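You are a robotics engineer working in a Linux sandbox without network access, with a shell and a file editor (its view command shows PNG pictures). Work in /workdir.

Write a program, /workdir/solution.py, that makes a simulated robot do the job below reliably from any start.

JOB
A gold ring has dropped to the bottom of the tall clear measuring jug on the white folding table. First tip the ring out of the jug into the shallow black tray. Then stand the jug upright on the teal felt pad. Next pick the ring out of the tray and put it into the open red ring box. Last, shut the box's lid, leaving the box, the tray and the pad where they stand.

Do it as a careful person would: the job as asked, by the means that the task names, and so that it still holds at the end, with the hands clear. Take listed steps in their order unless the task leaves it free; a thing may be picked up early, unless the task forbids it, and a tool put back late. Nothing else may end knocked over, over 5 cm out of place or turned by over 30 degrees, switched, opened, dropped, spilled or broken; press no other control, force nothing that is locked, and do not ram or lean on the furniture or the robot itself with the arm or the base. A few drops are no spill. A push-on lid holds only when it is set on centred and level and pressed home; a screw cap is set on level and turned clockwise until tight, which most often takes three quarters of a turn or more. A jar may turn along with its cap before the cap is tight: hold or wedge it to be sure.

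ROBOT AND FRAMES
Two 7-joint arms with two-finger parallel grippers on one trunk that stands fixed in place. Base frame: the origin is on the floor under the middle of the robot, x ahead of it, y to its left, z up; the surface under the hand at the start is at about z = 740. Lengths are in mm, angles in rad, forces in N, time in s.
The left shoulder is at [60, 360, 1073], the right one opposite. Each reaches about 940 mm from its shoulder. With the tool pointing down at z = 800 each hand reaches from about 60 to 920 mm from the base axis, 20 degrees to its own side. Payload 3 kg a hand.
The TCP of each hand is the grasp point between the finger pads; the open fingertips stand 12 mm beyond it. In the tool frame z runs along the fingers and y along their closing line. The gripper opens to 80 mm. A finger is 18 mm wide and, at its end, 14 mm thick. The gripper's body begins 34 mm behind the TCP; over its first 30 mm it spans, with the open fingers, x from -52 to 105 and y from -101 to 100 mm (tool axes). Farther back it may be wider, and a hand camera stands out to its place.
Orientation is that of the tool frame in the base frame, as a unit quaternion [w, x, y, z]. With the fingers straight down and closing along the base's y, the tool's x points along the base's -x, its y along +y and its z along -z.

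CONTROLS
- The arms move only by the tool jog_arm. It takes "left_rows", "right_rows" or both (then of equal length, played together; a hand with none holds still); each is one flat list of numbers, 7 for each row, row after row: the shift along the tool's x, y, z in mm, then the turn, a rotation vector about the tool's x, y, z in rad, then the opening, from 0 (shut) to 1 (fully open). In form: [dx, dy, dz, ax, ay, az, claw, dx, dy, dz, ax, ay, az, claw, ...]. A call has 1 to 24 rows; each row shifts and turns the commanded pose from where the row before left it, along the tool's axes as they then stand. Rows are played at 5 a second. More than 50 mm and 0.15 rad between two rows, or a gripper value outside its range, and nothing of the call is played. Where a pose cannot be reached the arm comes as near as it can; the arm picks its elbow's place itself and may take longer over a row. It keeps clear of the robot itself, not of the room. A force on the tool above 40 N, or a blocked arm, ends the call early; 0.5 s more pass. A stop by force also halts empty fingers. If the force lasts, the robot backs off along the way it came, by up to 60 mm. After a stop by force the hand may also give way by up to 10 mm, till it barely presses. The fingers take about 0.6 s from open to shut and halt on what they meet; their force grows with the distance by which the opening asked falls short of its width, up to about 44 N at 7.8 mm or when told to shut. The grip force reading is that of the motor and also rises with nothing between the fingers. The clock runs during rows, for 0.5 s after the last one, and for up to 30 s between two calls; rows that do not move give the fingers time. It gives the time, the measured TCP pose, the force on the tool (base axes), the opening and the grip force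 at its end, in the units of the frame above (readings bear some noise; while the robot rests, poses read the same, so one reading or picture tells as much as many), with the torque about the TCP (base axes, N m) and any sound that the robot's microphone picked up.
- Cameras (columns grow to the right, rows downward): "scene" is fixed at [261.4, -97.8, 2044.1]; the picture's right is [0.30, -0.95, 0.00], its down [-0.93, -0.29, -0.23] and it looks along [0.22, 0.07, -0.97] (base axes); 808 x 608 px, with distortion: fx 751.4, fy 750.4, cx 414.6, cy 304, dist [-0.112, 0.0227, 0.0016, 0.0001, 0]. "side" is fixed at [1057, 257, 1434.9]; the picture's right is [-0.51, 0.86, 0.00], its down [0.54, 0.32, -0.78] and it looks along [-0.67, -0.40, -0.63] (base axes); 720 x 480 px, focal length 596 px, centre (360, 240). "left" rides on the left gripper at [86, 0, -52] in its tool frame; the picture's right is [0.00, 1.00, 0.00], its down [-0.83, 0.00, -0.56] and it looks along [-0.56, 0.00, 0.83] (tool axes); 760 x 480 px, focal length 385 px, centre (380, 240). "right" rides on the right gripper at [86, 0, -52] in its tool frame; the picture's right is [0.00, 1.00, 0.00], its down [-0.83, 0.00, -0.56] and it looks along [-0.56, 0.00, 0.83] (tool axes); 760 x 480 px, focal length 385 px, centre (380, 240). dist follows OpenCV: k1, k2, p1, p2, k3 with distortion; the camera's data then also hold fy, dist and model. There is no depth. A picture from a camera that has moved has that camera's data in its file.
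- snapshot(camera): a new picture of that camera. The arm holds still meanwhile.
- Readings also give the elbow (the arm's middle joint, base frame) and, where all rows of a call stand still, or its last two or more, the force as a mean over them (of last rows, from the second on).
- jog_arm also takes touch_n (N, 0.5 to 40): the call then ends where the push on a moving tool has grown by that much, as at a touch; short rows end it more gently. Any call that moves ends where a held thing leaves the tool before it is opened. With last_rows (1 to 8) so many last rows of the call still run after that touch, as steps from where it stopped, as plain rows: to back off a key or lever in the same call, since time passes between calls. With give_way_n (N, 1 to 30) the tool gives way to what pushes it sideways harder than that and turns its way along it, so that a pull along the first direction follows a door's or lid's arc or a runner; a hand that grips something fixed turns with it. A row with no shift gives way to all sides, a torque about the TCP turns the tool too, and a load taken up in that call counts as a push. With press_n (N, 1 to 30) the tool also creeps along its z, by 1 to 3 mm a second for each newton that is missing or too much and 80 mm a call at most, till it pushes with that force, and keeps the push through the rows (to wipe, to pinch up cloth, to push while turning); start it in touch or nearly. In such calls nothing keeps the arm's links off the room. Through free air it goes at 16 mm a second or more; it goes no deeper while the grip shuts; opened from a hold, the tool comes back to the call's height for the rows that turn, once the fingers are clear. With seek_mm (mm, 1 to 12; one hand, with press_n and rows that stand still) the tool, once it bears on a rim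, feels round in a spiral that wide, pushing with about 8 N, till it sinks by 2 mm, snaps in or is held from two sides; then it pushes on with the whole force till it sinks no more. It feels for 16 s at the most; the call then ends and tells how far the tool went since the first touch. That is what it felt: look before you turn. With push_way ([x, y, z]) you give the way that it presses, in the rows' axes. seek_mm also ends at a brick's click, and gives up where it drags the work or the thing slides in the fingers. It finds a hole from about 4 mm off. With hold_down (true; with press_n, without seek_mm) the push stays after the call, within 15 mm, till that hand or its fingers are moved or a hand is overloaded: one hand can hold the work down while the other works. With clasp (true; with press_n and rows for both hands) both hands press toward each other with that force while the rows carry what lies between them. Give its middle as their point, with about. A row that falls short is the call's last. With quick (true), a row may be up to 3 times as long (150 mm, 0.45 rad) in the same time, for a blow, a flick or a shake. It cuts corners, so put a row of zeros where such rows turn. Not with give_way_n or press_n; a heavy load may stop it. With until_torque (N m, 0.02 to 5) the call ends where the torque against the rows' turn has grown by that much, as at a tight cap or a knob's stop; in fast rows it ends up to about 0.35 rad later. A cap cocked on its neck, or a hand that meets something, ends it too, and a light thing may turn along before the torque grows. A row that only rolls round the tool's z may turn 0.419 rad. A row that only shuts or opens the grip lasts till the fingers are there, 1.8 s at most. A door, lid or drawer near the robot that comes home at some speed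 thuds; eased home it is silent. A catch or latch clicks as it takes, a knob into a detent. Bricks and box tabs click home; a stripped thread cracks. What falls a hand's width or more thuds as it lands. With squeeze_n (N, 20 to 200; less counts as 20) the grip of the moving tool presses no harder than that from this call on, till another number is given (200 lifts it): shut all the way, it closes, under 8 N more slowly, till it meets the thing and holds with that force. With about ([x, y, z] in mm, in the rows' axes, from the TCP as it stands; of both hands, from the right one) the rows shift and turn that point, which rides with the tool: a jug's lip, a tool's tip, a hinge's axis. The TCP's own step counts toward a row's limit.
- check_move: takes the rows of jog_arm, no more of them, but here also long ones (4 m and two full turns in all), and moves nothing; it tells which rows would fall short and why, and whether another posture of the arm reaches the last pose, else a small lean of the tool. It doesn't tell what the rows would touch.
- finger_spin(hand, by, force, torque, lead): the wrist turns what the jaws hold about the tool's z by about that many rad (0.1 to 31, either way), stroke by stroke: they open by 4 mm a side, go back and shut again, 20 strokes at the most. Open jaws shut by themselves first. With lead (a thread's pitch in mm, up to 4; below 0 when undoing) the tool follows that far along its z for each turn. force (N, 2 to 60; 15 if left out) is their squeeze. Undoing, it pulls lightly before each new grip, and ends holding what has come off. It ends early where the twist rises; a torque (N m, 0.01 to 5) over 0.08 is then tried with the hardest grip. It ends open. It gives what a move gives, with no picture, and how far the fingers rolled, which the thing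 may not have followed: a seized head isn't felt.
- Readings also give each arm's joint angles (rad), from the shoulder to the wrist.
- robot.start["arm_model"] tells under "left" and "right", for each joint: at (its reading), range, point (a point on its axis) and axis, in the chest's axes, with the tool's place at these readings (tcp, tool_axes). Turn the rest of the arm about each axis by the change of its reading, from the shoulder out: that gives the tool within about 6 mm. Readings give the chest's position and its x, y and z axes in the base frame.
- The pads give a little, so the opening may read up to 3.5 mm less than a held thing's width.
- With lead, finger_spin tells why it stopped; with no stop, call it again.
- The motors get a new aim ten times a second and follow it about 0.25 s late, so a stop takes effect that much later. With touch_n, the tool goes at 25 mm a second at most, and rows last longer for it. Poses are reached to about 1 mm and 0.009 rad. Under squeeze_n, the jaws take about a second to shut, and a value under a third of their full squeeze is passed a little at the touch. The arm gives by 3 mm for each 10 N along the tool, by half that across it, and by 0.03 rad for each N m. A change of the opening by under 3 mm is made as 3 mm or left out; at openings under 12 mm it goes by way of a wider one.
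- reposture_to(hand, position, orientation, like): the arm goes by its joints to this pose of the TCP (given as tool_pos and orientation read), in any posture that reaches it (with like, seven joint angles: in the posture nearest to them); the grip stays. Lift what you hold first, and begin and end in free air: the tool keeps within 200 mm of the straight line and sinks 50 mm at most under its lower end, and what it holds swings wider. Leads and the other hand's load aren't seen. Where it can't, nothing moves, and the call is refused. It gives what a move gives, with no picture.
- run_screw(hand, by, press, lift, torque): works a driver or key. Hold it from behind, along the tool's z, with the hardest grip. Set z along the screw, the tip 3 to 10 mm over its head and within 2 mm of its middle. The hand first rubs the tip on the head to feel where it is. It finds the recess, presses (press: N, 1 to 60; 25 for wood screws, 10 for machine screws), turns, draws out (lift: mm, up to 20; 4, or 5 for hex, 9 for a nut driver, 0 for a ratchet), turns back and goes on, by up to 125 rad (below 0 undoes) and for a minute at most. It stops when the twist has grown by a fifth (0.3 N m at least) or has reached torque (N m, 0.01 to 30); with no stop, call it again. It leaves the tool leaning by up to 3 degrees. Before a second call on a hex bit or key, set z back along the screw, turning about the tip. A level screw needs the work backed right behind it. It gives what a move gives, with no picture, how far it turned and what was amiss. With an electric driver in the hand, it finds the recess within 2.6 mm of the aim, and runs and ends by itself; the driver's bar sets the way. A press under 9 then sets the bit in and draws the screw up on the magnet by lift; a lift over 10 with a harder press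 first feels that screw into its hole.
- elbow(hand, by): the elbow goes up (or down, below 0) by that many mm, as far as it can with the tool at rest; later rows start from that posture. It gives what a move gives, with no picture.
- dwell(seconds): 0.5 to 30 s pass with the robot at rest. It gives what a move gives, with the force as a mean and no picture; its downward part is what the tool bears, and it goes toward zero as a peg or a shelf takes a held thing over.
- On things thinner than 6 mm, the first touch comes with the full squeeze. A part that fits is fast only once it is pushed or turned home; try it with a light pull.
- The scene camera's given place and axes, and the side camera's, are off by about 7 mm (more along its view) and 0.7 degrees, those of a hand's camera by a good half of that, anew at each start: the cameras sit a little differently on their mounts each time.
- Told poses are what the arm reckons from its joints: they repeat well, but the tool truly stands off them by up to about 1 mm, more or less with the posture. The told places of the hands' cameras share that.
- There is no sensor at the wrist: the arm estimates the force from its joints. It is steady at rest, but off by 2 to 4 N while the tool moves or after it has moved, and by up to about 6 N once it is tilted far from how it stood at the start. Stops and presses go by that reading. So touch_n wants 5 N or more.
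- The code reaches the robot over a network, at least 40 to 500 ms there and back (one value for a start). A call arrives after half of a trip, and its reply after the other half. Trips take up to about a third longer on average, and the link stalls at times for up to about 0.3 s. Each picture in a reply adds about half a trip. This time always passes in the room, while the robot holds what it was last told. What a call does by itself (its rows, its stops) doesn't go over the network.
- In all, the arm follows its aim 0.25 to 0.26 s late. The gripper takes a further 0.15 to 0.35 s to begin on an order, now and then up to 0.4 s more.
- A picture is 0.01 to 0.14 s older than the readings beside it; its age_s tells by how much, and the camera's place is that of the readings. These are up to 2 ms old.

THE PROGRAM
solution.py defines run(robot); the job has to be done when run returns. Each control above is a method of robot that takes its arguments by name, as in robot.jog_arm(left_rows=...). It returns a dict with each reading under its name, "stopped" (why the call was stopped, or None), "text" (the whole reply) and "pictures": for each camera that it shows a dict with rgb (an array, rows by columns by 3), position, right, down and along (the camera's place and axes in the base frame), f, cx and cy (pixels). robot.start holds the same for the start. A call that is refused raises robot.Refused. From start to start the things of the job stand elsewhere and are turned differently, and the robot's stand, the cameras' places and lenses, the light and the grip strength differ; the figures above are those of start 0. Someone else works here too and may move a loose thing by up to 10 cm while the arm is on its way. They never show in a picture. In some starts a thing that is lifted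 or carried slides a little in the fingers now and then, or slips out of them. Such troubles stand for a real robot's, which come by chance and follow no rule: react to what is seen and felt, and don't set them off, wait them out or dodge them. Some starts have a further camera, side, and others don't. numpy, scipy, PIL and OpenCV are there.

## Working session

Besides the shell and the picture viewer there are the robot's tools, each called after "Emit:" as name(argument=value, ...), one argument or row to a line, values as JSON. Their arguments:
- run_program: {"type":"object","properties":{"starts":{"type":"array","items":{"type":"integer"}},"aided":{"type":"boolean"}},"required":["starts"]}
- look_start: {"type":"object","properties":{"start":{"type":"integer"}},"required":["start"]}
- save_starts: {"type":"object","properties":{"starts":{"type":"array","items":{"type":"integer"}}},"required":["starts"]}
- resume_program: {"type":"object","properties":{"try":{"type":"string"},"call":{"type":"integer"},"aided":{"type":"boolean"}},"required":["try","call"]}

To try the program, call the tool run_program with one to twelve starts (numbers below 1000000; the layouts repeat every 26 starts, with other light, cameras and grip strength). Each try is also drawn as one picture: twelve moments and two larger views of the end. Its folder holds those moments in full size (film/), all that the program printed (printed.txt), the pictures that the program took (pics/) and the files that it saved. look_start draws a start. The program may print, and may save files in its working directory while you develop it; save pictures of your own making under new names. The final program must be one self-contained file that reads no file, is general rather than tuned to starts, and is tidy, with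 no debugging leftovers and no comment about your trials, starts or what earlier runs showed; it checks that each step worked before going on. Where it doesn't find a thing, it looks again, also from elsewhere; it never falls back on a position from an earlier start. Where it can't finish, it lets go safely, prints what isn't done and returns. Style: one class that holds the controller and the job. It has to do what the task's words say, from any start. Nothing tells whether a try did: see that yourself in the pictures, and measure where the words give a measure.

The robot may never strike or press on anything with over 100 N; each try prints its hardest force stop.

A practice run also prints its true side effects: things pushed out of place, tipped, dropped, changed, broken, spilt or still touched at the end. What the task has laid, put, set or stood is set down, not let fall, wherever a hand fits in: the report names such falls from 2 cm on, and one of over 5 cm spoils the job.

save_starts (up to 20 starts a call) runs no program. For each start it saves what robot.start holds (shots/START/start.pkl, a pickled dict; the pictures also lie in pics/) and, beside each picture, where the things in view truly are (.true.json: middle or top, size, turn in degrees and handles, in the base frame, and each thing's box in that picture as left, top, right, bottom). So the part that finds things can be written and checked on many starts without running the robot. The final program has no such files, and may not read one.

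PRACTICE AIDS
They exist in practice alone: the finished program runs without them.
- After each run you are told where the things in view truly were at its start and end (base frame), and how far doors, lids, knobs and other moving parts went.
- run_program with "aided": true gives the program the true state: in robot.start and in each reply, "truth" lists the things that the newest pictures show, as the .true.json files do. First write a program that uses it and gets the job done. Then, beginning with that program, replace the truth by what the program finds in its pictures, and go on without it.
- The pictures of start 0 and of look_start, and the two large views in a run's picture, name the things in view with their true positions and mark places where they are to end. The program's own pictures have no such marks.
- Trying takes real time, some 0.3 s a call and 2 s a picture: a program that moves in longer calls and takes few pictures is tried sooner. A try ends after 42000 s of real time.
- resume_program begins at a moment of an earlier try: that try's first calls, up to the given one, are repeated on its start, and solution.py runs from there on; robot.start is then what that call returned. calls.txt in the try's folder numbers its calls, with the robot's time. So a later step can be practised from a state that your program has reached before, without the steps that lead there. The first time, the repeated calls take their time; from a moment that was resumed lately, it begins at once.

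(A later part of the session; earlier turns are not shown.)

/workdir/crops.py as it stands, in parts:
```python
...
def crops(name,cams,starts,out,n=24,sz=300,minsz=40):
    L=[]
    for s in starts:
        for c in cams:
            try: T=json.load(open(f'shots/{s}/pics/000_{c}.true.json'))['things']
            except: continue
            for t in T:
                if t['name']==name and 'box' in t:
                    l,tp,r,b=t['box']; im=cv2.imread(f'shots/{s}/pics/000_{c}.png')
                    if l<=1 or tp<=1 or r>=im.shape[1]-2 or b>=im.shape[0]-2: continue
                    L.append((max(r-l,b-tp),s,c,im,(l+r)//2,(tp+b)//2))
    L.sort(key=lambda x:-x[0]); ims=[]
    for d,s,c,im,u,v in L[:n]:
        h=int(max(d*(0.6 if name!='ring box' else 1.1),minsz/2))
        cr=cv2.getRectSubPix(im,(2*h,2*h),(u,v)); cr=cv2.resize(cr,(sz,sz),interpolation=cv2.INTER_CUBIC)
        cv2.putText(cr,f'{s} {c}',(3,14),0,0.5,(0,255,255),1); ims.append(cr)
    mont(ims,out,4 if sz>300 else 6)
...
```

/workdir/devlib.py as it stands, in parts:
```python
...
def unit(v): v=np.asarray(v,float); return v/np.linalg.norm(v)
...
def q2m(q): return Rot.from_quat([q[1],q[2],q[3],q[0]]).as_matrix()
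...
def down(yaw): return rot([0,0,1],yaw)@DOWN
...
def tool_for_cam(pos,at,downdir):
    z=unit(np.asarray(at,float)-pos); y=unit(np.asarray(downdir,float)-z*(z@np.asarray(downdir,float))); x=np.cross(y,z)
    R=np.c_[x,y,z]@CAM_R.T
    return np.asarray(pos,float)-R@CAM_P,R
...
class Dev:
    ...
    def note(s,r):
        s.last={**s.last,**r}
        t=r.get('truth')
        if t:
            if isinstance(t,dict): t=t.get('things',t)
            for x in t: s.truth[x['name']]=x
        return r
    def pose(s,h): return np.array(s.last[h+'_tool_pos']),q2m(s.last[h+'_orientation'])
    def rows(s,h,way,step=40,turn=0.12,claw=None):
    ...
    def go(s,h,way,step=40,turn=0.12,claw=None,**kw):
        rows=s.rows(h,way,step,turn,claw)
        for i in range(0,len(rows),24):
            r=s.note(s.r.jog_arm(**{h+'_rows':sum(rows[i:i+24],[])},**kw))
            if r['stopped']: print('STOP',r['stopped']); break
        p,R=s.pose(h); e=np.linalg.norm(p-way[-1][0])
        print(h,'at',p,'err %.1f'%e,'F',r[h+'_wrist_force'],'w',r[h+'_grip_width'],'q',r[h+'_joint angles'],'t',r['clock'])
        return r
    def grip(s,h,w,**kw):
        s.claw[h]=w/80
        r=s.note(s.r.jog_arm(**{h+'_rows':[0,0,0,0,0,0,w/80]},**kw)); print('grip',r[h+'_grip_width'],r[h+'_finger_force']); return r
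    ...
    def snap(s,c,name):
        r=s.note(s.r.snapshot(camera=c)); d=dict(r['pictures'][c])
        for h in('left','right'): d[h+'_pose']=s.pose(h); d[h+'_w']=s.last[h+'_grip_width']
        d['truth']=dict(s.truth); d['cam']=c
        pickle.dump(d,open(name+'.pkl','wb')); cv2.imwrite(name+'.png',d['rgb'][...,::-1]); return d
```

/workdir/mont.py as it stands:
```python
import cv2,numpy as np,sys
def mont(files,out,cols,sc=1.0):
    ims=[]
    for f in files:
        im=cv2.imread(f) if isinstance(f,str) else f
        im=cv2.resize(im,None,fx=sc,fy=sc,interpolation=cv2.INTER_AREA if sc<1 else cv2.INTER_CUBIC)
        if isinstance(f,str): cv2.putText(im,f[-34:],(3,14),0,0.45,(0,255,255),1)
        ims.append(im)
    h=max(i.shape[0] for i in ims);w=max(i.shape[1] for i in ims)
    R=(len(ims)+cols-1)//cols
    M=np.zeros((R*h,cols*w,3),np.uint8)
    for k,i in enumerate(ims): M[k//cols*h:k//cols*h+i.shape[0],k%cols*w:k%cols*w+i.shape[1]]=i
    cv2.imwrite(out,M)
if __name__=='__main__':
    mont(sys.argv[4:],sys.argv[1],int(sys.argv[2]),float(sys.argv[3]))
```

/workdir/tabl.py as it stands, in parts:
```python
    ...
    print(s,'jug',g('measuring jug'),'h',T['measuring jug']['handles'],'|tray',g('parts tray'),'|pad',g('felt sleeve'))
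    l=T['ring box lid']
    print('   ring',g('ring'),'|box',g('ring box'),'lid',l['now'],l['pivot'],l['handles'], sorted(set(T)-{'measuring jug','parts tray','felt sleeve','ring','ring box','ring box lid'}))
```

View /workdir/v/a.png

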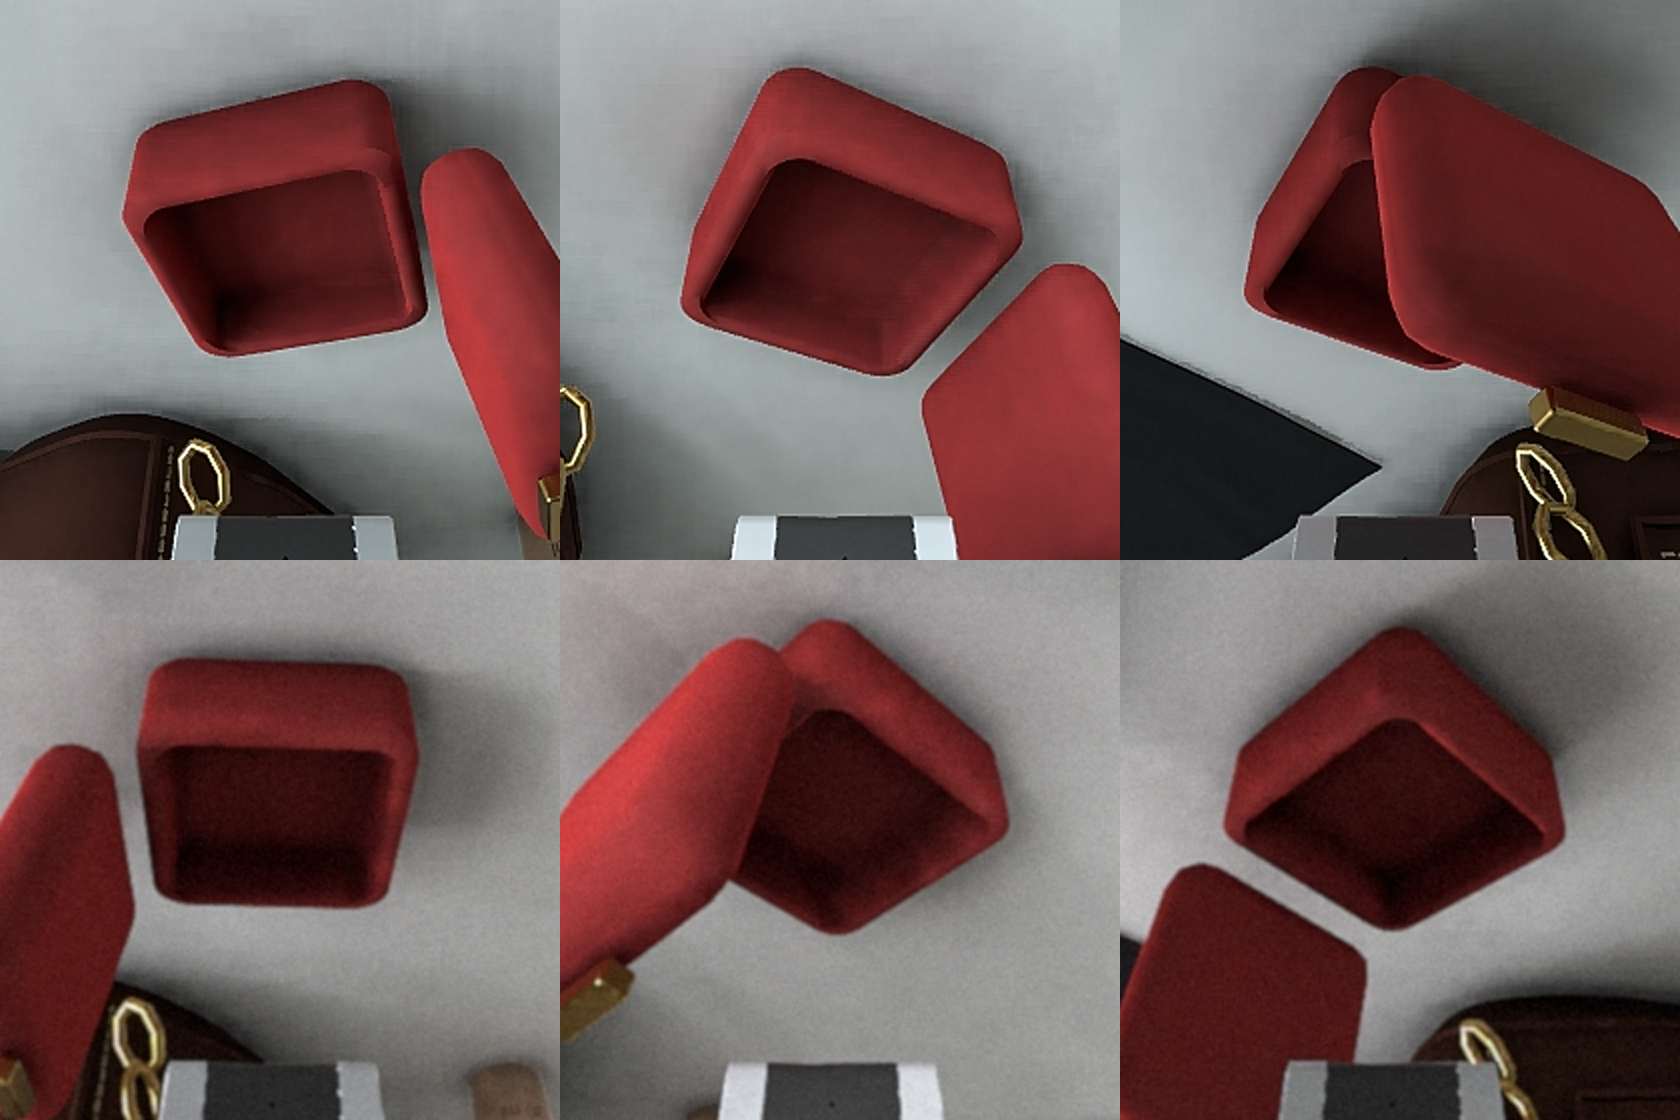

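```bash
cd /workdir; cat > solution.py <<'E'
import sys; sys.path.insert(0,'/workdir')
from devlib import *
def run(robot):
    D=Dev(robot)
    T=D.truth; Z=np.array([0,0,1.])
    c=np.array(T['ring box']['centre']); P=np.array(T['ring box lid']['pivot']); u=unit((P-c)*[1,1,0])
    h='right'
    D.go('left',[([450,400,1100],down(0))])
    D.grip(h,0)
    x=u if (u[1]<0.5 and u[0]<0.7) else -u
    R=np.c_[x,np.cross(-Z,x),-Z]
    def pt(phi,s=66,t=6):
        phi=np.radians(phi); a=-np.cos(phi)*u+np.sin(phi)*Z; n=np.sin(phi)*u+np.cos(phi)*Z
        return P+s*a+t*n+12*Z
    def rep(r,tag):
        D.snap('scene','s')
        print('   ',tag,'lid',T['ring box lid']['now'],T['ring box']['centre'],T['ring box']['yaw'],T['ring box']['tilt'],r[h+'_wrist_force'],r[h+'_tool_pos'],r['stopped'],[k for k in r if 'sound' in k or 'heard' in k])
    D.go(h,[(pt(100)+60*Z,R),(pt(100)+4*Z,R)])
    r=D.note(robot.jog_arm(right_rows=[0,0,0,0,0,0,0]*6,press_n=8)); rep(r,'press')
    last=100
    for phi in [90,80,60,40]:
        rows=[]
        for f in np.linspace(last,phi,9)[1:]:
            rows+=[*map(float,R.T@(pt(f)-pt(last))),0,0,0,0]; last=f
        r=D.note(robot.jog_arm(right_rows=rows,press_n=8)); rep(r,phi)
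    p,_=D.pose(h)
    D.go(h,[(p+10*Z,R),(c+[0,0,75]-15*u,R)])
    r=D.go(h,[(c+[0,0,35]-15*u,R)],step=3,touch_n=10); rep(r,'down')
    r=D.note(robot.jog_arm(right_rows=[0,0,0,0,0,0,0]*8,press_n=10)); rep(r,'press')
    r=D.note(robot.jog_arm(right_rows=[0,0,0,0,0,0,0]*8,press_n=25)); rep(r,'press'); print(r['text'][-400:])
    p,_=D.pose(h)
    r=D.go(h,[(p+60*Z,R)]); rep(r,'up')
E
```

```text
(no output)
```

Emit:
run_program(
  starts=[2,24],
  aided=true,
)

```text
start 2: the program ran to its end; ended at 29 s after 22 calls; force stops 0; side effects: none; picture: runs/006_start2/film.png
truly, at the start (base frame, mm): measuring jug middle [630.0, 115.0, 800.0], turned -90.0 degrees; parts tray middle [500.0, -227.0, 752.0], turned 98.0 degrees; felt sleeve middle [495.0, 100.0, 743.0], turned -90.0 degrees; ring middle [627.0, 130.0, 748.0], turned -90.0 degrees; ring box middle [711.0, -111.0, 754.0], turned 15.0 degrees; ring box lid middle [699.0, -67.0, 798.0], turned to 100.0 degrees (shut 0.0, open 100.0); round bag middle [880.0, -286.0, 829.0], turned -80.0 degrees; polishing cloth middle [755.0, -413.0, 741.0], its own corners [[683.0, -213.0, 741.0], [700.0, -610.0, 742.0], [818.0, -611.0, 741.0], [801.0, -214.0, 741.0]], 100% lying open; suede bag middle [906.0, -141.0, 879.0], turned -150.0 degrees; open wax tin middle [820.0, 165.0, 747.0], turned -90.0 degrees
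truly, at the end (base frame, mm): measuring jug middle [630.0, 115.0, 800.0], turned -90.0 degrees; parts tray middle [500.0, -227.0, 752.0], turned 98.0 degrees; felt sleeve middle [495.0, 100.0, 743.0], turned -90.0 degrees; ring middle [627.0, 130.0, 748.0], turned -90.0 degrees; ring box middle [704.0, -86.0, 754.0], turned 16.0 degrees; ring box lid middle [704.0, -86.0, 777.0], turned to -0.0 degrees (shut 0.0, open 100.0); suede bag middle [906.0, -141.0, 879.0], turned -150.0 degrees; foundation bottle cap middle [900.0, 5.0, 828.0], turned -90.0 degrees; round bag middle [880.0, -286.0, 829.0], turned -80.0 degrees; foundation bottle middle [900.0, 5.0, 787.0], turned -90.0 degrees; polishing cloth middle [755.0, -413.0, 741.0], its own corners [[683.0, -213.0, 741.0], [700.0, -610.0, 742.0], [818.0, -611.0, 741.0], [801.0, -214.0, 741.0]], 100% lying open; open wax tin middle [820.0, 165.0, 747.0], turned -90.0 degrees; perfume bottle cap middle [1020.0, -12.0, 827.0], turned -80.0 degrees; perfume bottle middle [1020.0, -12.0, 785.0], turned -80.0 degrees; cream pot cap middle [1080.0, -75.0, 782.0], turned -90.0 degrees; wax sponge middle [920.0, 175.0, 753.0]
truly, parts that move: ring box lid turns from 0 (shut) to 100 (open) degrees: 100 at the start, 0 to 100 on the way, -0 at the end; powder compact lid turns from 0 (shut) to 115 (open) degrees: -0 at the start, -0 to -0 on the way, -0 at the end
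left at [ 449.4  399.7 1100. ] err 0.7 F [0.1, 0.9, -0.2] w 79.9 q [-0.023, -0.508, -0.072, 2.501, -0.037, 1.147, -0.072] t 1.8
grip 0.0 12.7
right at [698.5 -64.  847.6] err 0.4 F [0.9, 0.4, -1.4] w 0.0 q [0.19, 0.77, 0.297, 1.553, -0.274, 0.857, -1.243] t 7.8
    press lid 100.0 [711.0, -111.0, 755.0] 15.0 1 [-0.9, 0.7, 7.3] [698.5, -62.9, 844.7] None []
    90 lid 91.6 [711.0, -111.0, 754.0] 15.0 0 [-1.5, 0.8, 7.8] [701.5, -73.5, 846.2] None []
    80 lid 81.1 [712.0, -111.0, 754.0] 15.0 0 [-0.8, -0.4, 8.6] [704.9, -85.3, 846.6] None []
    60 lid 30.3 [708.0, -103.0, 762.0] 14.0 17 [0.4, 0.8, -1.8] [709.8, -107.5, 833.0] None []
    40 lid 0.0 [703.0, -86.0, 754.0] 15.0 0 [0.5, 0.2, -1.3] [715.2, -125.3, 790.7] None ['heard']
right at [ 714.6 -125.6  828. ] err 1.0 F [0.4, -0.9, -0.4] w 0.0 q [0.105, 0.782, 0.286, 1.587, -0.276, 0.82, -1.33] t 19.7
right at [ 715.  -125.7  789.2] err 0.3 F [2.0, 1.2, 0.0] w 0.0 q [0.117, 0.852, 0.267, 1.573, -0.297, 0.752, -1.318] t 23.1
    down lid 0.0 [703.0, -86.0, 754.0] 15.0 0 [2.0, 1.2, 0.0] [715.0, -125.7, 789.2] None []
    press lid -0.0 [704.0, -86.0, 754.0] 15.0 0 [-0.8, -0.6, 9.6] [715.6, -125.3, 786.8] None []
    press lid -0.0 [704.0, -86.0, 755.0] 16.0 1 [-8.6, -4.2, 25.9] [716.2, -125.8, 786.7] None []

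right_mean force: [-7.86, -3.82, 23.75]
right_torque: [0.12, 0.13, 0.31]
right_grip_width: 0.0
right_finger_force: 12.6
right_joint angles: [0.113, 0.86, 0.267, 1.571, -0.298, 0.74, -1.323]
right_elbow: [346.9, -304.8, 1218.9]
right joints allow a turn about the tool's z of: [4.014, -2.618]
chest position: [-0.8, -0.0, 1072.9]
chest axes: [[1.0, 0.0, 0.0008], [0.0, 1.0, 0.0], [-0.0008, 0.0, 1.0]]
right at [ 715.  -125.1  833.2] err 13.6 F [0.6, 0.4, -1.6] w 0.0 q [0.101, 0.777, 0.29, 1.58, -0.274, 0.834, -1.33] t 28.8
    up lid -0.0 [704.0, -86.0, 754.0] 16.0 0 [0.6, 0.4, -1.6] [715.0, -125.1, 833.2] None []

start 24: the program ran to its end; ended at 30 s after 22 calls; force stops 0; side effects: none; picture: runs/006_start24/film.png
truly, at the start (base frame, mm): measuring jug middle [630.0, 115.0, 800.0], turned -90.0 degrees; parts tray middle [544.0, -111.0, 752.0], turned -60.0 degrees; felt sleeve middle [495.0, 100.0, 743.0], turned -90.0 degrees; ring middle [627.0, 130.0, 748.0], turned -90.0 degrees; ring box middle [712.0, -95.0, 754.0], turned 178.0 degrees; ring box lid middle [710.0, -140.0, 798.0], turned to 100.0 degrees (shut 0.0, open 100.0); open wax tin middle [820.0, 165.0, 747.0], turned -90.0 degrees; suede bag middle [906.0, -141.0, 879.0], turned -150.0 degrees
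truly, at the end (base frame, mm): measuring jug middle [630.0, 115.0, 800.0], turned -90.0 degrees; parts tray middle [544.0, -111.0, 752.0], turned -60.0 degrees; felt sleeve middle [495.0, 100.0, 743.0], turned -90.0 degrees; ring middle [627.0, 130.0, 748.0], turned -90.0 degrees; ring box middle [712.0, -126.0, 754.0], turned 179.0 degrees; ring box lid middle [712.0, -125.0, 777.0], turned to 0.0 degrees (shut 0.0, open 100.0); foundation bottle middle [900.0, 5.0, 787.0], turned -90.0 degrees; foundation bottle cap middle [900.0, 5.0, 828.0], turned -90.0 degrees; suede bag middle [906.0, -141.0, 879.0], turned -150.0 degrees; round bag middle [880.0, -286.0, 829.0], turned -80.0 degrees; open wax tin middle [820.0, 165.0, 747.0], turned -90.0 degrees; perfume bottle middle [1020.0, -12.0, 785.0], turned -80.0 degrees; wax sponge middle [920.0, 175.0, 753.0]; polishing cloth middle [755.0, -413.0, 741.0], its own corners [[683.0, -213.0, 741.0], [700.0, -610.0, 742.0], [818.0, -611.0, 741.0], [801.0, -214.0, 741.0]], 100% lying open; powder compact lid middle [1039.0, 80.0, 755.0], turned to -0.0 degrees (shut 0.0, open 115.0); powder compact middle [1040.0, 80.0, 745.0], turned -70.0 degrees
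truly, parts that move: ring box lid turns from 0 (shut) to 100 (open) degrees: 100 at the start, -0 to 100 on the way, 0 at the end; powder compact lid turns from 0 (shut) to 115 (open) degrees: -0 at the start, -0 to -0 on the way, -0 at the end
left at [ 449.5  399.8 1099.8] err 0.6 F [0.0, 0.0, -0.4] w 80.0 q [-0.012, -0.506, -0.08, 2.499, -0.042, 1.147, -0.066] t 2.0
grip 0.0 34.8
right at [ 710.5 -143.4  847.8] err 0.2 F [0.1, 0.2, -2.0] w 0.0 q [0.155, 0.703, 0.192, 1.648, -0.169, 0.808, -1.121] t 7.3
    press lid 100.0 [712.0, -95.0, 754.0] 178.0 0 [-3.6, -1.3, 7.3] [710.8, -143.2, 845.6] None []
    90 lid 90.5 [712.0, -95.0, 754.0] 178.0 0 [-2.2, 0.2, 8.2] [711.3, -132.4, 846.9] None []
    80 lid 79.9 [713.0, -95.0, 754.0] 178.0 0 [-1.5, 0.1, 6.7] [711.9, -120.2, 846.9] None []
    60 lid 18.6 [711.0, -106.0, 766.0] 178.0 27 [-0.4, 0.5, 0.8] [711.7, -98.4, 831.3] None []
    40 lid -0.0 [711.0, -124.0, 754.0] 178.0 0 [-0.6, 0.2, 0.4] [712.5, -79.6, 791.1] None ['heard']
right at [712.6 -80.7 828.6] err 0.8 F [0.7, 0.2, -0.1] w 0.0 q [0.246, 0.808, 0.194, 1.517, -0.187, 0.836, -1.025] t 20.5
right at [712.  -80.  789.9] err 1.0 F [1.1, 0.5, 0.3] w 0.0 q [0.257, 0.878, 0.182, 1.499, -0.204, 0.78, -1.019] t 23.9
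    down lid -0.0 [711.0, -124.0, 754.0] 178.0 0 [1.1, 0.5, 0.3] [712.0, -80.0, 789.9] None []
    press lid -0.0 [712.0, -125.0, 754.0] 178.0 0 [-0.3, -0.9, -0.1] [712.7, -80.8, 771.7] None []
    press lid -0.0 [712.0, -125.0, 754.0] 178.0 0 [-11.0, -7.6, 24.5] [712.8, -81.0, 752.7] None []
t_mean force: [-6.15, -4.4, 13.33]
right_torque: [-0.04, 0.44, 0.1]
right_grip_width: 0.0
right_finger_force: 34.7
right_joint angles: [0.26, 0.96, 0.175, 1.461, -0.213, 0.74, -1.019]
right_elbow: [351.0, -268.0, 1188.0]
right joints allow a turn about the tool's z of: [3.491, -2.967]
chest position: [-0.9, -0.1, 1072.9]
chest axes: [[1.0, 0.0, 0.0008], [0.0, 1.0, 0.0001], [-0.0008, -0.0001, 1.0]]
right at [712.  -80.9 799. ] err 13.7 F [0.7, 0.1, -0.5] w 0.0 q [0.248, 0.86, 0.192, 1.506, -0.206, 0.794, -1.028] t 30.2
    up lid 0.0 [712.0, -126.0, 754.0] 179.0 0 [0.7, 0.1, -0.5] [712.0, -80.9, 799.0] None []
```

```bash
cd /workdir; cat > solution.py <<'E'
import sys; sys.path.insert(0,'/workdir')
from devlib import *
def run(robot):
    D=Dev(robot)
    T=D.truth; Z=np.array([0,0,1.])
    c=np.array(T['ring box']['centre']); P=np.array(T['ring box lid']['pivot']); u=unit((P-c)*[1,1,0])
    h='right' if c[1]<0 else 'left'
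    if h=='right': D.go('left',[([450,400,1100],down(0))])
    else: D.go('right',[([450,-400,1100],down(0))])
    D.grip(h,0)
    R=down(0)
    prof=np.array([[66.7,2],[66.7,6.7]]+[[57+4*np.cos(a),11+4*np.sin(a)] for a in np.linspace(0,np.pi/2,7)])
    def H(phi): return (prof@[np.sin(np.radians(phi)),np.cos(np.radians(phi))]).max()
    def rep(r,tag):
        D.snap('scene','s')
        print('   ',tag,'lid',T['ring box lid']['now'],np.array(T['ring box']['centre'])-c,T['ring box']['yaw'],T['ring box']['tilt'],r[h+'_wrist_force'],r[h+'_tool_pos'],r['stopped'],r.get('heard'))
    p0=P+21*u+(H(100)+12)*Z
    D.go(h,[(p0+80*Z,R),(p0+4*Z,R)])
    cmd=D.pose(h)[0]
    def to(pts,**kw):
        nonlocal cmd
        rows=[]
        for p in pts: rows+=[*map(float,R.T@(p-cmd)),0,0,0,0]; cmd=p
        return D.note(robot.jog_arm(**{h+'_rows':rows},**kw))
    r=to([p0+2*Z,p0,p0-1*Z,p0-2*Z,p0-2*Z,p0-2*Z]); rep(r,'press')
    x=21;last=100
    for phi in [90,80,70,60,45,15]:
        pts=[]
        for f in np.linspace(last,phi,6)[1:]:
            x-=H((f+last)/2)*np.radians(last-f); last=f
            pts.append(P+x*u+(H(f)+12-np.interp(f,[65,82],[0,2]))*Z)
        r=to(pts); rep(r,phi)
    to([cmd+6*Z,c+[0,0,62]-8*u])
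    r=to([c+[0,0,z]-8*u for z in [54,48,44,42,41,40,39,38,38,38]]); rep(r,'down')
    r=to([c+[0,0,z]-8*u for z in [36,34,34,34]]); rep(r,'down')
    r=to([cmd+10*Z,cmd+50*Z]); rep(r,'up')
E
```

```text
(no output)
```

Emit:
run_program(
  starts=[2,24,12],
  aided=true,
)

```text
start 2: the program ran to its end; ended at 25 s after 24 calls; force stops 0; side effects: none; picture: runs/007_start2/film.png
truly, at the start (base frame, mm): measuring jug middle [630.0, 115.0, 800.0], turned -90.0 degrees; parts tray middle [500.0, -227.0, 752.0], turned 98.0 degrees; felt sleeve middle [495.0, 100.0, 743.0], turned -90.0 degrees; ring middle [627.0, 130.0, 748.0], turned -90.0 degrees; ring box middle [711.0, -111.0, 754.0], turned 15.0 degrees; ring box lid middle [699.0, -67.0, 798.0], turned to 100.0 degrees (shut 0.0, open 100.0); round bag middle [880.0, -286.0, 829.0], turned -80.0 degrees; polishing cloth middle [755.0, -413.0, 741.0], its own corners [[683.0, -213.0, 741.0], [700.0, -610.0, 742.0], [818.0, -611.0, 741.0], [801.0, -214.0, 741.0]], 100% lying open; suede bag middle [906.0, -141.0, 879.0], turned -150.0 degrees; open wax tin middle [820.0, 165.0, 747.0], turned -90.0 degrees
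truly, at the end (base frame, mm): measuring jug middle [630.0, 115.0, 800.0], turned -90.0 degrees; parts tray middle [500.0, -227.0, 752.0], turned 98.0 degrees; felt sleeve middle [495.0, 100.0, 743.0], turned -90.0 degrees; ring middle [627.0, 130.0, 748.0], turned -90.0 degrees; ring box middle [711.0, -110.0, 754.0], turned 15.0 degrees; ring box lid middle [711.0, -110.0, 777.0], turned to -0.0 degrees (shut 0.0, open 100.0); suede bag middle [906.0, -141.0, 879.0], turned -150.0 degrees; foundation bottle cap middle [900.0, 5.0, 828.0], turned -90.0 degrees; foundation bottle middle [900.0, 5.0, 787.0], turned -90.0 degrees; round bag middle [880.0, -286.0, 829.0], turned -80.0 degrees; polishing cloth middle [755.0, -413.0, 741.0], its own corners [[683.0, -213.0, 741.0], [700.0, -610.0, 742.0], [818.0, -611.0, 741.0], [801.0, -214.0, 741.0]], 100% lying open; open wax tin middle [820.0, 165.0, 747.0], turned -90.0 degrees; perfume bottle cap middle [1020.0, -12.0, 827.0], turned -80.0 degrees; perfume bottle middle [1020.0, -12.0, 785.0], turned -80.0 degrees; wax sponge middle [920.0, 175.0, 753.0]; cream pot cap middle [1080.0, -75.0, 782.0], turned -90.0 degrees
truly, parts that move: ring box lid turns from 0 (shut) to 100 (open) degrees: 100 at the start, -0 to 100 on the way, -0 at the end; powder compact lid turns from 0 (shut) to 115 (open) degrees: -0 at the start, -0 to -0 on the way, -0 at the end
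left at [ 450.2  400.1 1100.3] err 0.4 F [0.0, -0.8, -0.2] w 79.9 q [-0.023, -0.503, -0.072, 2.496, -0.037, 1.148, -0.07] t 2.6
grip 0.0 12.8
right at [697.2 -60.9 848.9] err 0.6 F [0.2, 0.0, -1.8] w 0.0 q [0.339, 0.747, 0.122, 1.557, -0.11, 0.846, 0.499] t 6.6
    press lid 100.0 [0. 0. 0.] 15.0 0 [-0.9, 0.4, 0.9] [698.3, -60.3, 845.1] None None
    90 lid 90.9 [0. 0. 0.] 15.0 0 [0.4, 1.4, 1.2] [700.7, -70.8, 846.3] None None
    80 lid 80.1 [0. 0. 0.] 15.0 0 [0.2, 0.5, 1.9] [704.1, -82.8, 846.6] None None
    70 lid 70.0 [0. 0. 0.] 15.0 0 [0.8, 0.2, 0.6] [707.1, -94.0, 844.6] None None
    60 lid 60.2 [0. 0. 0.] 15.0 0 [0.6, -0.1, 0.3] [709.5, -105.0, 842.3] None None
    45 lid 30.4 [-1.  3.  5.] 15.0 10 [1.2, 0.4, -0.3] [713.7, -119.3, 832.5] None None
    15 lid 10.9 [0. 0. 0.] 15.0 0 [1.4, 1.2, -0.3] [719.5, -140.7, 809.4] None None
    down lid -0.0 [0. 1. 0.] 15.0 0 [-1.8, -1.8, 9.9] [714.0, -118.4, 798.2] None thud
    down lid -0.0 [0. 1. 0.] 15.0 0 [-5.3, -3.3, 17.4] [714.1, -118.4, 798.1] None None
    up lid -0.0 [0. 1. 0.] 15.0 0 [0.9, 0.7, -0.8] [713.8, -118.5, 837.9] None None

start 24: the program ran to its end; ended at 26 s after 24 calls; force stops 0; side effects: none; picture: runs/007_start24/film.png
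truly, at the start (base frame, mm): measuring jug middle [630.0, 115.0, 800.0], turned -90.0 degrees; parts tray middle [544.0, -111.0, 752.0], turned -60.0 degrees; felt sleeve middle [495.0, 100.0, 743.0], turned -90.0 degrees; ring middle [627.0, 130.0, 748.0], turned -90.0 degrees; ring box middle [712.0, -95.0, 754.0], turned 178.0 degrees; ring box lid middle [710.0, -140.0, 798.0], turned to 100.0 degrees (shut 0.0, open 100.0); open wax tin middle [820.0, 165.0, 747.0], turned -90.0 degrees; suede bag middle [906.0, -141.0, 879.0], turned -150.0 degrees
truly, at the end (base frame, mm): measuring jug middle [630.0, 115.0, 800.0], turned -90.0 degrees; parts tray middle [544.0, -111.0, 752.0], turned -60.0 degrees; felt sleeve middle [495.0, 100.0, 743.0], turned -90.0 degrees; ring middle [627.0, 130.0, 748.0], turned -90.0 degrees; ring box middle [713.0, -96.0, 754.0], turned 178.0 degrees; ring box lid middle [713.0, -96.0, 777.0], turned to -0.0 degrees (shut 0.0, open 100.0); suede bag middle [906.0, -141.0, 879.0], turned -150.0 degrees; foundation bottle cap middle [900.0, 5.0, 828.0], turned -90.0 degrees; foundation bottle middle [900.0, 5.0, 787.0], turned -90.0 degrees; round bag middle [880.0, -286.0, 829.0], turned -80.0 degrees; open wax tin middle [820.0, 165.0, 747.0], turned -90.0 degrees; perfume bottle middle [1020.0, -12.0, 785.0], turned -80.0 degrees; polishing cloth middle [755.0, -413.0, 741.0], its own corners [[683.0, -213.0, 741.0], [700.0, -610.0, 742.0], [818.0, -611.0, 741.0], [801.0, -214.0, 741.0]], 100% lying open; wax sponge middle [920.0, 175.0, 753.0]; powder compact lid middle [1039.0, 80.0, 755.0], turned to -0.0 degrees (shut 0.0, open 115.0); powder compact middle [1040.0, 80.0, 745.0], turned -70.0 degrees
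truly, parts that move: ring box lid turns from 0 (shut) to 100 (open) degrees: 100 at the start, -0 to 100 on the way, -0 at the end; powder compact lid turns from 0 (shut) to 115 (open) degrees: -0 at the start, -0 to -0 on the way, -0 at the end
left at [ 449.5  399.8 1099.8] err 0.6 F [0.0, 0.0, -0.4] w 80.0 q [-0.012, -0.506, -0.08, 2.499, -0.042, 1.147, -0.066] t 2.0
grip 0.0 34.8
right at [ 710.5 -147.1  849.6] err 0.3 F [0.2, -0.3, 0.1] w 0.0 q [0.251, 0.688, 0.075, 1.656, -0.066, 0.801, 0.354] t 5.7
    press lid 99.6 [0. 0. 0.] 178.0 0 [-0.2, -1.1, 2.8] [710.1, -146.9, 845.7] None None
    90 lid 90.1 [0. 0. 0.] 178.0 0 [-1.2, -0.9, 2.8] [710.7, -135.8, 846.9] None None
    80 lid 79.3 [0. 0. 0.] 178.0 0 [-0.5, 0.2, 3.5] [711.0, -123.6, 846.7] None None
    70 lid 69.5 [0. 0. 0.] 178.0 0 [-0.3, -1.0, 2.0] [711.8, -112.4, 844.9] None None
    60 lid 59.2 [0. 0. 0.] 178.0 0 [1.4, -1.0, 2.0] [711.9, -101.1, 842.1] None None
    45 lid 25.6 [0. 0. 0.] 178.0 0 [0.6, 0.1, -1.7] [712.1, -86.7, 831.6] None None
    15 lid 10.3 [0. 0. 0.] 178.0 0 [-0.5, 0.6, -0.1] [713.4, -64.5, 809.4] None None
    down lid -0.0 [ 1. -1.  0.] 178.0 0 [-2.9, -0.5, 12.2] [713.2, -86.7, 798.4] None thud
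    down lid -0.0 [ 1. -1.  0.] 178.0 0 [-5.8, -1.8, 19.2] [714.1, -86.4, 798.2] None None
    up lid -0.0 [ 1. -1.  0.] 178.0 0 [0.0, -0.7, -1.5] [712.4, -86.5, 836.8] None None

start 12: the program ran to its end; ended at 29 s after 24 calls; force stops 0; side effects: none; picture: runs/007_start12/film.png
truly, at the start (base frame, mm): measuring jug middle [580.0, 115.0, 800.0], turned -90.0 degrees; parts tray middle [454.0, -215.0, 752.0], turned 81.0 degrees; felt sleeve middle [432.0, 136.0, 743.0], turned -16.0 degrees; ring middle [577.0, 130.0, 748.0], turned -90.0 degrees; ring box middle [699.0, 21.0, 754.0], turned -166.0 degrees; ring box lid middle [710.0, -23.0, 798.0], turned to 100.0 degrees (shut 0.0, open 100.0); open wax tin middle [770.0, 165.0, 747.0], turned -90.0 degrees
truly, at the end (base frame, mm): measuring jug middle [580.0, 115.0, 800.0], turned -90.0 degrees; parts tray middle [454.0, -215.0, 752.0], turned 81.0 degrees; felt sleeve middle [432.0, 136.0, 743.0], turned -16.0 degrees; ring middle [577.0, 130.0, 748.0], turned -90.0 degrees; ring box middle [701.0, 20.0, 754.0], turned -166.0 degrees; ring box lid middle [701.0, 20.0, 777.0], turned to -0.0 degrees (shut 0.0, open 100.0); foundation bottle cap middle [850.0, 5.0, 828.0], turned -90.0 degrees; foundation bottle middle [850.0, 5.0, 787.0], turned -90.0 degrees; open wax tin middle [770.0, 165.0, 747.0], turned -90.0 degrees; suede bag middle [856.0, -141.0, 879.0], turned -150.0 degrees; wax sponge middle [870.0, 175.0, 753.0]; perfume bottle cap middle [970.0, -12.0, 827.0], turned -80.0 degrees; perfume bottle middle [970.0, -12.0, 785.0], turned -80.0 degrees; powder compact lid middle [989.0, 80.0, 755.0], turned to -0.0 degrees (shut 0.0, open 115.0);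 powder compact middle [990.0, 80.0, 745.0], turned -70.0 degrees; round bag middle [830.0, -285.0, 829.0], turned -80.0 degrees
truly, parts that move: ring box lid turns from 0 (shut) to 100 (open) degrees: 100 at the start, -0 to 100 on the way, -0 at the end; powder compact lid turns from 0 (shut) to 115 (open) degrees: -0 at the start, -0 to -0 on the way, -0 at the end
right at [ 449.7 -399.9 1099.8] err 0.4 F [-0.3, -0.7, -1.6] w 80.2 q [0.012, -0.504, -0.103, 2.498, -0.056, 1.15, -0.054] t 2.4
grip 0.0 25.5
left at [711.2 -29.  848.9] err 0.8 F [-0.5, -1.2, -1.7] w 0.0 q [0.426, 0.941, 0.168, 1.208, -0.161, 1.004, 0.613] t 7.1
    press lid 100.0 [0. 0. 0.] -166.0 0 [-2.0, -1.3, 2.3] [711.0, -30.3, 845.4] None None
    90 lid 90.2 [0. 0. 0.] -166.0 0 [-1.0, -2.3, 1.9] [708.2, -19.0, 846.9] None None
    80 lid 79.8 [0. 0. 0.] -166.0 0 [-2.5, -0.9, 2.2] [705.3, -7.1, 846.8] None None
    70 lid 69.5 [0. 0. 0.] -166.0 0 [-0.3, -1.0, 0.8] [702.6, 4.2, 845.0] None None
    60 lid 60.5 [0. 0. 0.] -166.0 0 [-1.2, -1.6, -0.1] [700.9, 15.4, 842.4] None None
    45 lid 29.4 [ 1. -3.  6.] -166.0 11 [-1.8, 0.8, 1.4] [697.5, 29.7, 832.8] None None
    15 lid 11.1 [1. 0. 0.] -167.0 0 [-0.9, -1.0, -2.0] [692.4, 50.5, 809.9] None None
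    down lid -0.0 [ 2. -2.  0.] -166.0 0 [-2.8, 0.1, 9.4] [698.4, 28.1, 798.1] None thud
    down lid -0.0 [ 2. -2.  0.] -167.0 0 [-5.9, 1.8, 16.6] [698.7, 28.0, 798.0] None None
    up lid -0.0 [ 2. -1.  0.] -166.0 0 [-0.2, 0.5, -1.4] [697.1, 28.5, 837.8] None None
```

```bash
cd /workdir
python3 - <<'E'
import cv2,pickle,numpy as np
from mont import mont
from devlib import *
L=[]
for s,c in [(0,'left'),(0,'right'),(1,'left'),(2,'right'),(3,'left'),(13,'left'),(21,'right'),(24,'left')]:
    im=cv2.imread(f'shots/{s}/pics/000_{c}.png'); L.append(np.hstack([im[320:,90:260],im[320:,500:670]]))
im=cv2.imread('runs/004_start0/own0.png'); L.append(im[320:,210:550])
mont(L,'v/a.png',3,1.9)
for n in ['own0','own22','jug_side','jug_top']:
    d=pickle.load(open(f'runs/004_start0/{n}.pkl','rb')); p,R=d['left_pose']
    print(R.T@(d['position']-p), (R.T@np.c_[d['right'],d['down'],d['along']]).round(4).T.ravel())
for s in range(6):
    d=pickle.load(open(f'shots/{s}/start.pkl','rb')); p=np.array(d['left_tool_pos']);R=q2m(d['left_orientation']); d=d['pictures']['left']
    print(R.T@(d['position']-p), (R.T@np.c_[d['right'],d['down'],d['along']]).round(4).T.ravel())
E
```

```text
[ 87.82735341   0.46323297 -51.42228514] [-7.000e-04  1.000e+00  1.100e-03 -8.261e-01  1.000e-04 -5.635e-01
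 -5.635e-01 -1.300e-03  8.261e-01]
[ 87.87275373   0.46376863 -51.37376832] [-6.000e-04  1.000e+00  1.200e-03 -8.245e-01  2.000e-04 -5.659e-01
 -5.659e-01 -1.200e-03  8.245e-01]
[ 86.17403128   1.7414907  -51.65020371] [-0.0031  1.      0.002  -0.8285 -0.0014 -0.5601 -0.5601 -0.0035  0.8285]
[ 85.96368748   1.38263777 -52.3709151 ] [-3.000e-04  1.000e+00 -8.000e-04 -8.265e-01 -7.000e-04 -5.629e-01
 -5.628e-01  5.000e-04  8.266e-01]
[ 86.    1.3 -52. ] [-1.800e-03  1.000e+00  4.000e-04 -8.270e-01 -1.200e-03 -5.622e-01
 -5.622e-01 -1.400e-03  8.270e-01]
[ 86.6  -1.2 -51.7] [-6.000e-04  1.000e+00  4.000e-04 -8.270e-01 -3.000e-04 -5.623e-01
 -5.623e-01 -7.000e-04  8.270e-01]
[ 87.5  -0.9 -51.7] [-5.000e-04  1.000e+00  2.000e-04 -8.271e-01 -3.000e-04 -5.620e-01
 -5.620e-01 -5.000e-04  8.271e-01]
[ 85.7034287   -0.6        -51.62869657] [ 0.000e+00  1.000e+00 -1.000e-03 -8.263e-01 -5.000e-04 -5.633e-01
 -5.633e-01  8.000e-04  8.263e-01]
[ 85.4026292    1.22919737 -51.6       ] [-2.100e-03  1.000e+00  4.000e-04 -8.266e-01 -1.400e-03 -5.628e-01
 -5.628e-01 -1.500e-03  8.267e-01]
[ 85.3   0.1 -52. ] [-1.500e-03  1.000e+00 -1.000e-03 -8.270e-01 -1.800e-03 -5.621e-01
 -5.621e-01 -1.000e-04  8.270e-01]
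```

View /workdir/v/a.png

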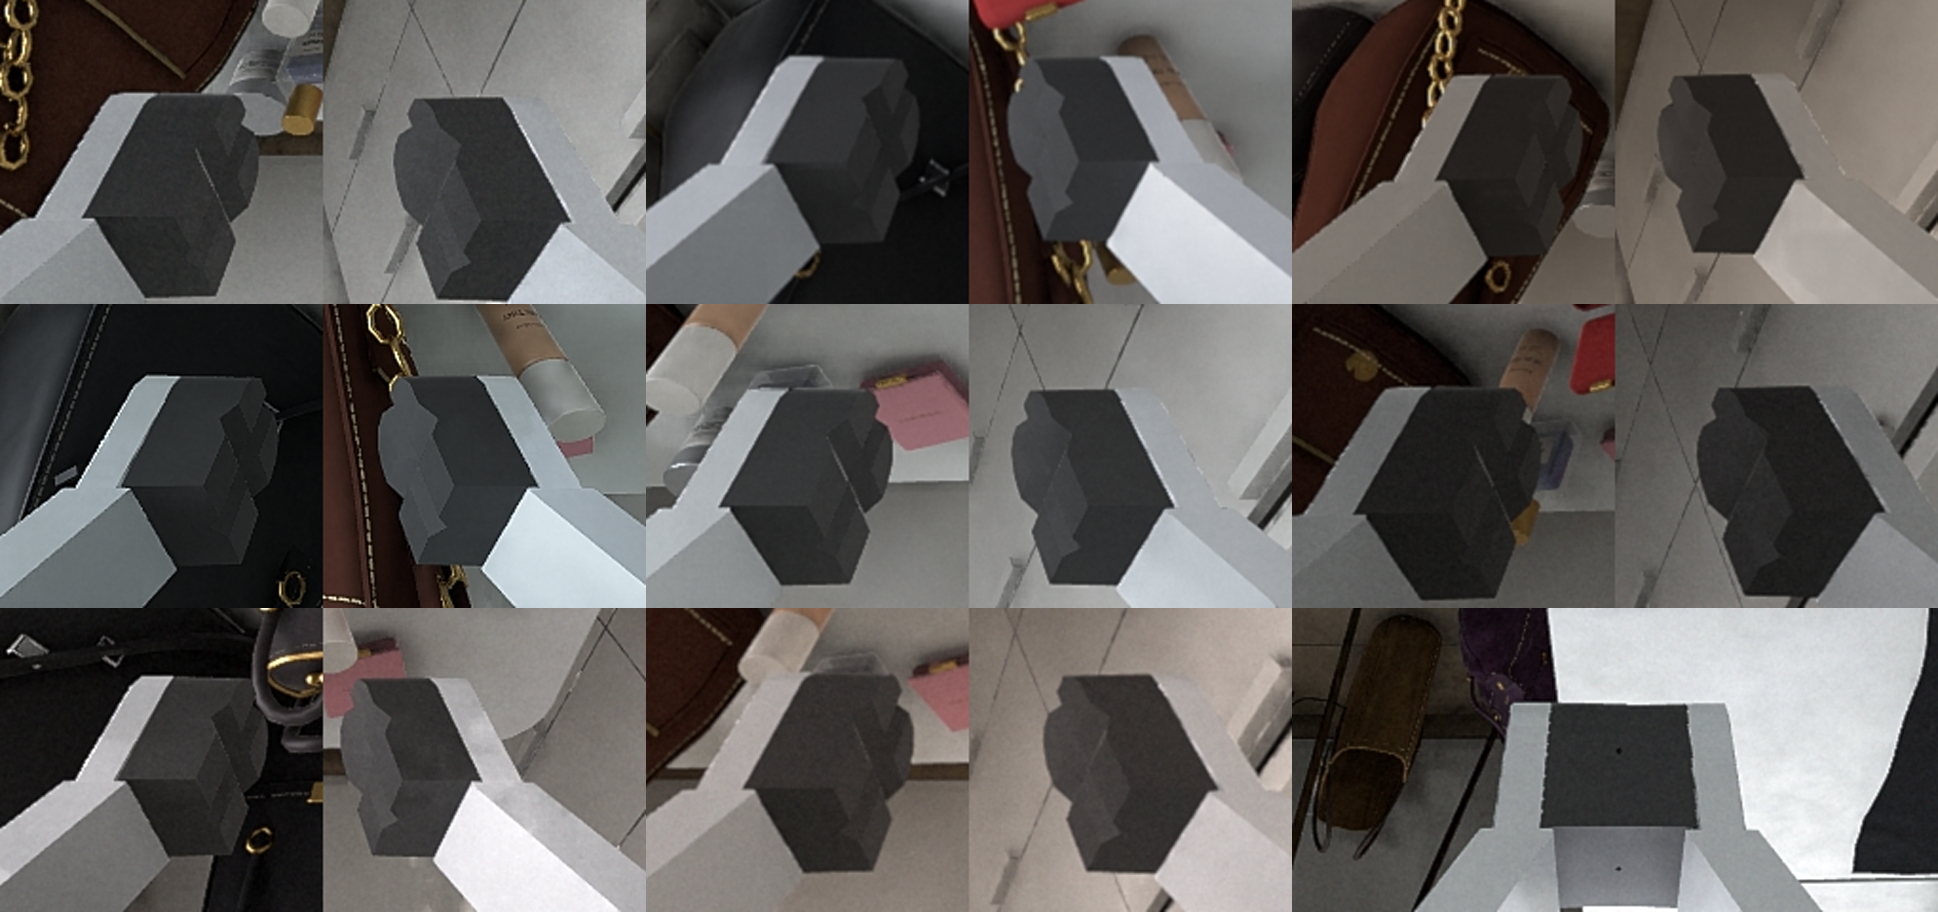

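```bash
cd /workdir; cat > solution.py <<'E'
import sys; sys.path.insert(0,'/workdir')
from devlib import *
def run(robot):
    D=Dev(robot)
    T=D.truth; Z=np.array([0,0,1.])
    import builtins,devlib; devlib.print=lambda *a,**k:None
    def view(h,c,yaw,tilt,d,name,claw=None):
        f=np.array([np.cos(np.radians(yaw)),np.sin(np.radians(yaw)),0]); t=np.radians(tilt)
        al=f*np.sin(t)-Z*np.cos(t)
        p,R=tool_for_cam(np.array(c)-al*d,np.array(c,float),f)
        D.go(h,[(p,R)],claw=claw,turn=0.14,step=48); D.note(robot.dwell(seconds=0.5)); D.snap(h,name)
    g=lambda n:np.array(T[n]['centre'])
    D.go('right',[([400,-450,1100],down(0))])
    jug=g('measuring jug');pad=g('felt sleeve');tray=g('parts tray');box=g('ring box')
    h='left'
    view(h,[580,30,740],0,0,470,'L0')
    view(h,jug,0,0,240,'L1'); view(h,jug,-40,35,240,'L2',0); view(h,jug,0,55,240,'L3',1); view(h,jug,-100,25,240,'L4')
    view(h,pad,-100,25,290,'L5',0);view(h,pad,-50,0,290,'L6');view(h,pad,40,25,290,'L7',1)
    if box[1]>-60: view(h,box,0,25,270,'L8'); view(h,box,-50,30,270,'L9')
    D.go('left',[([400,450,1100],down(0))]); D.snap('scene','S0')
    h='right'
    view(h,[560,-200,740],0,0,470,'R0')
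    view(h,tray,0,0,280,'R1');view(h,tray,-40,25,280,'R2',0);view(h,tray,80,25,280,'R3',1)
    view(h,pad,80,25,290,'R4');view(h,jug,70,40,260,'R5');view(h,pad,0,25,290,'R6',0);view(h,box,10,30,270,'R7',1);view(h,box,50,35,270,'R8')
E
```

```text
(no output)
```

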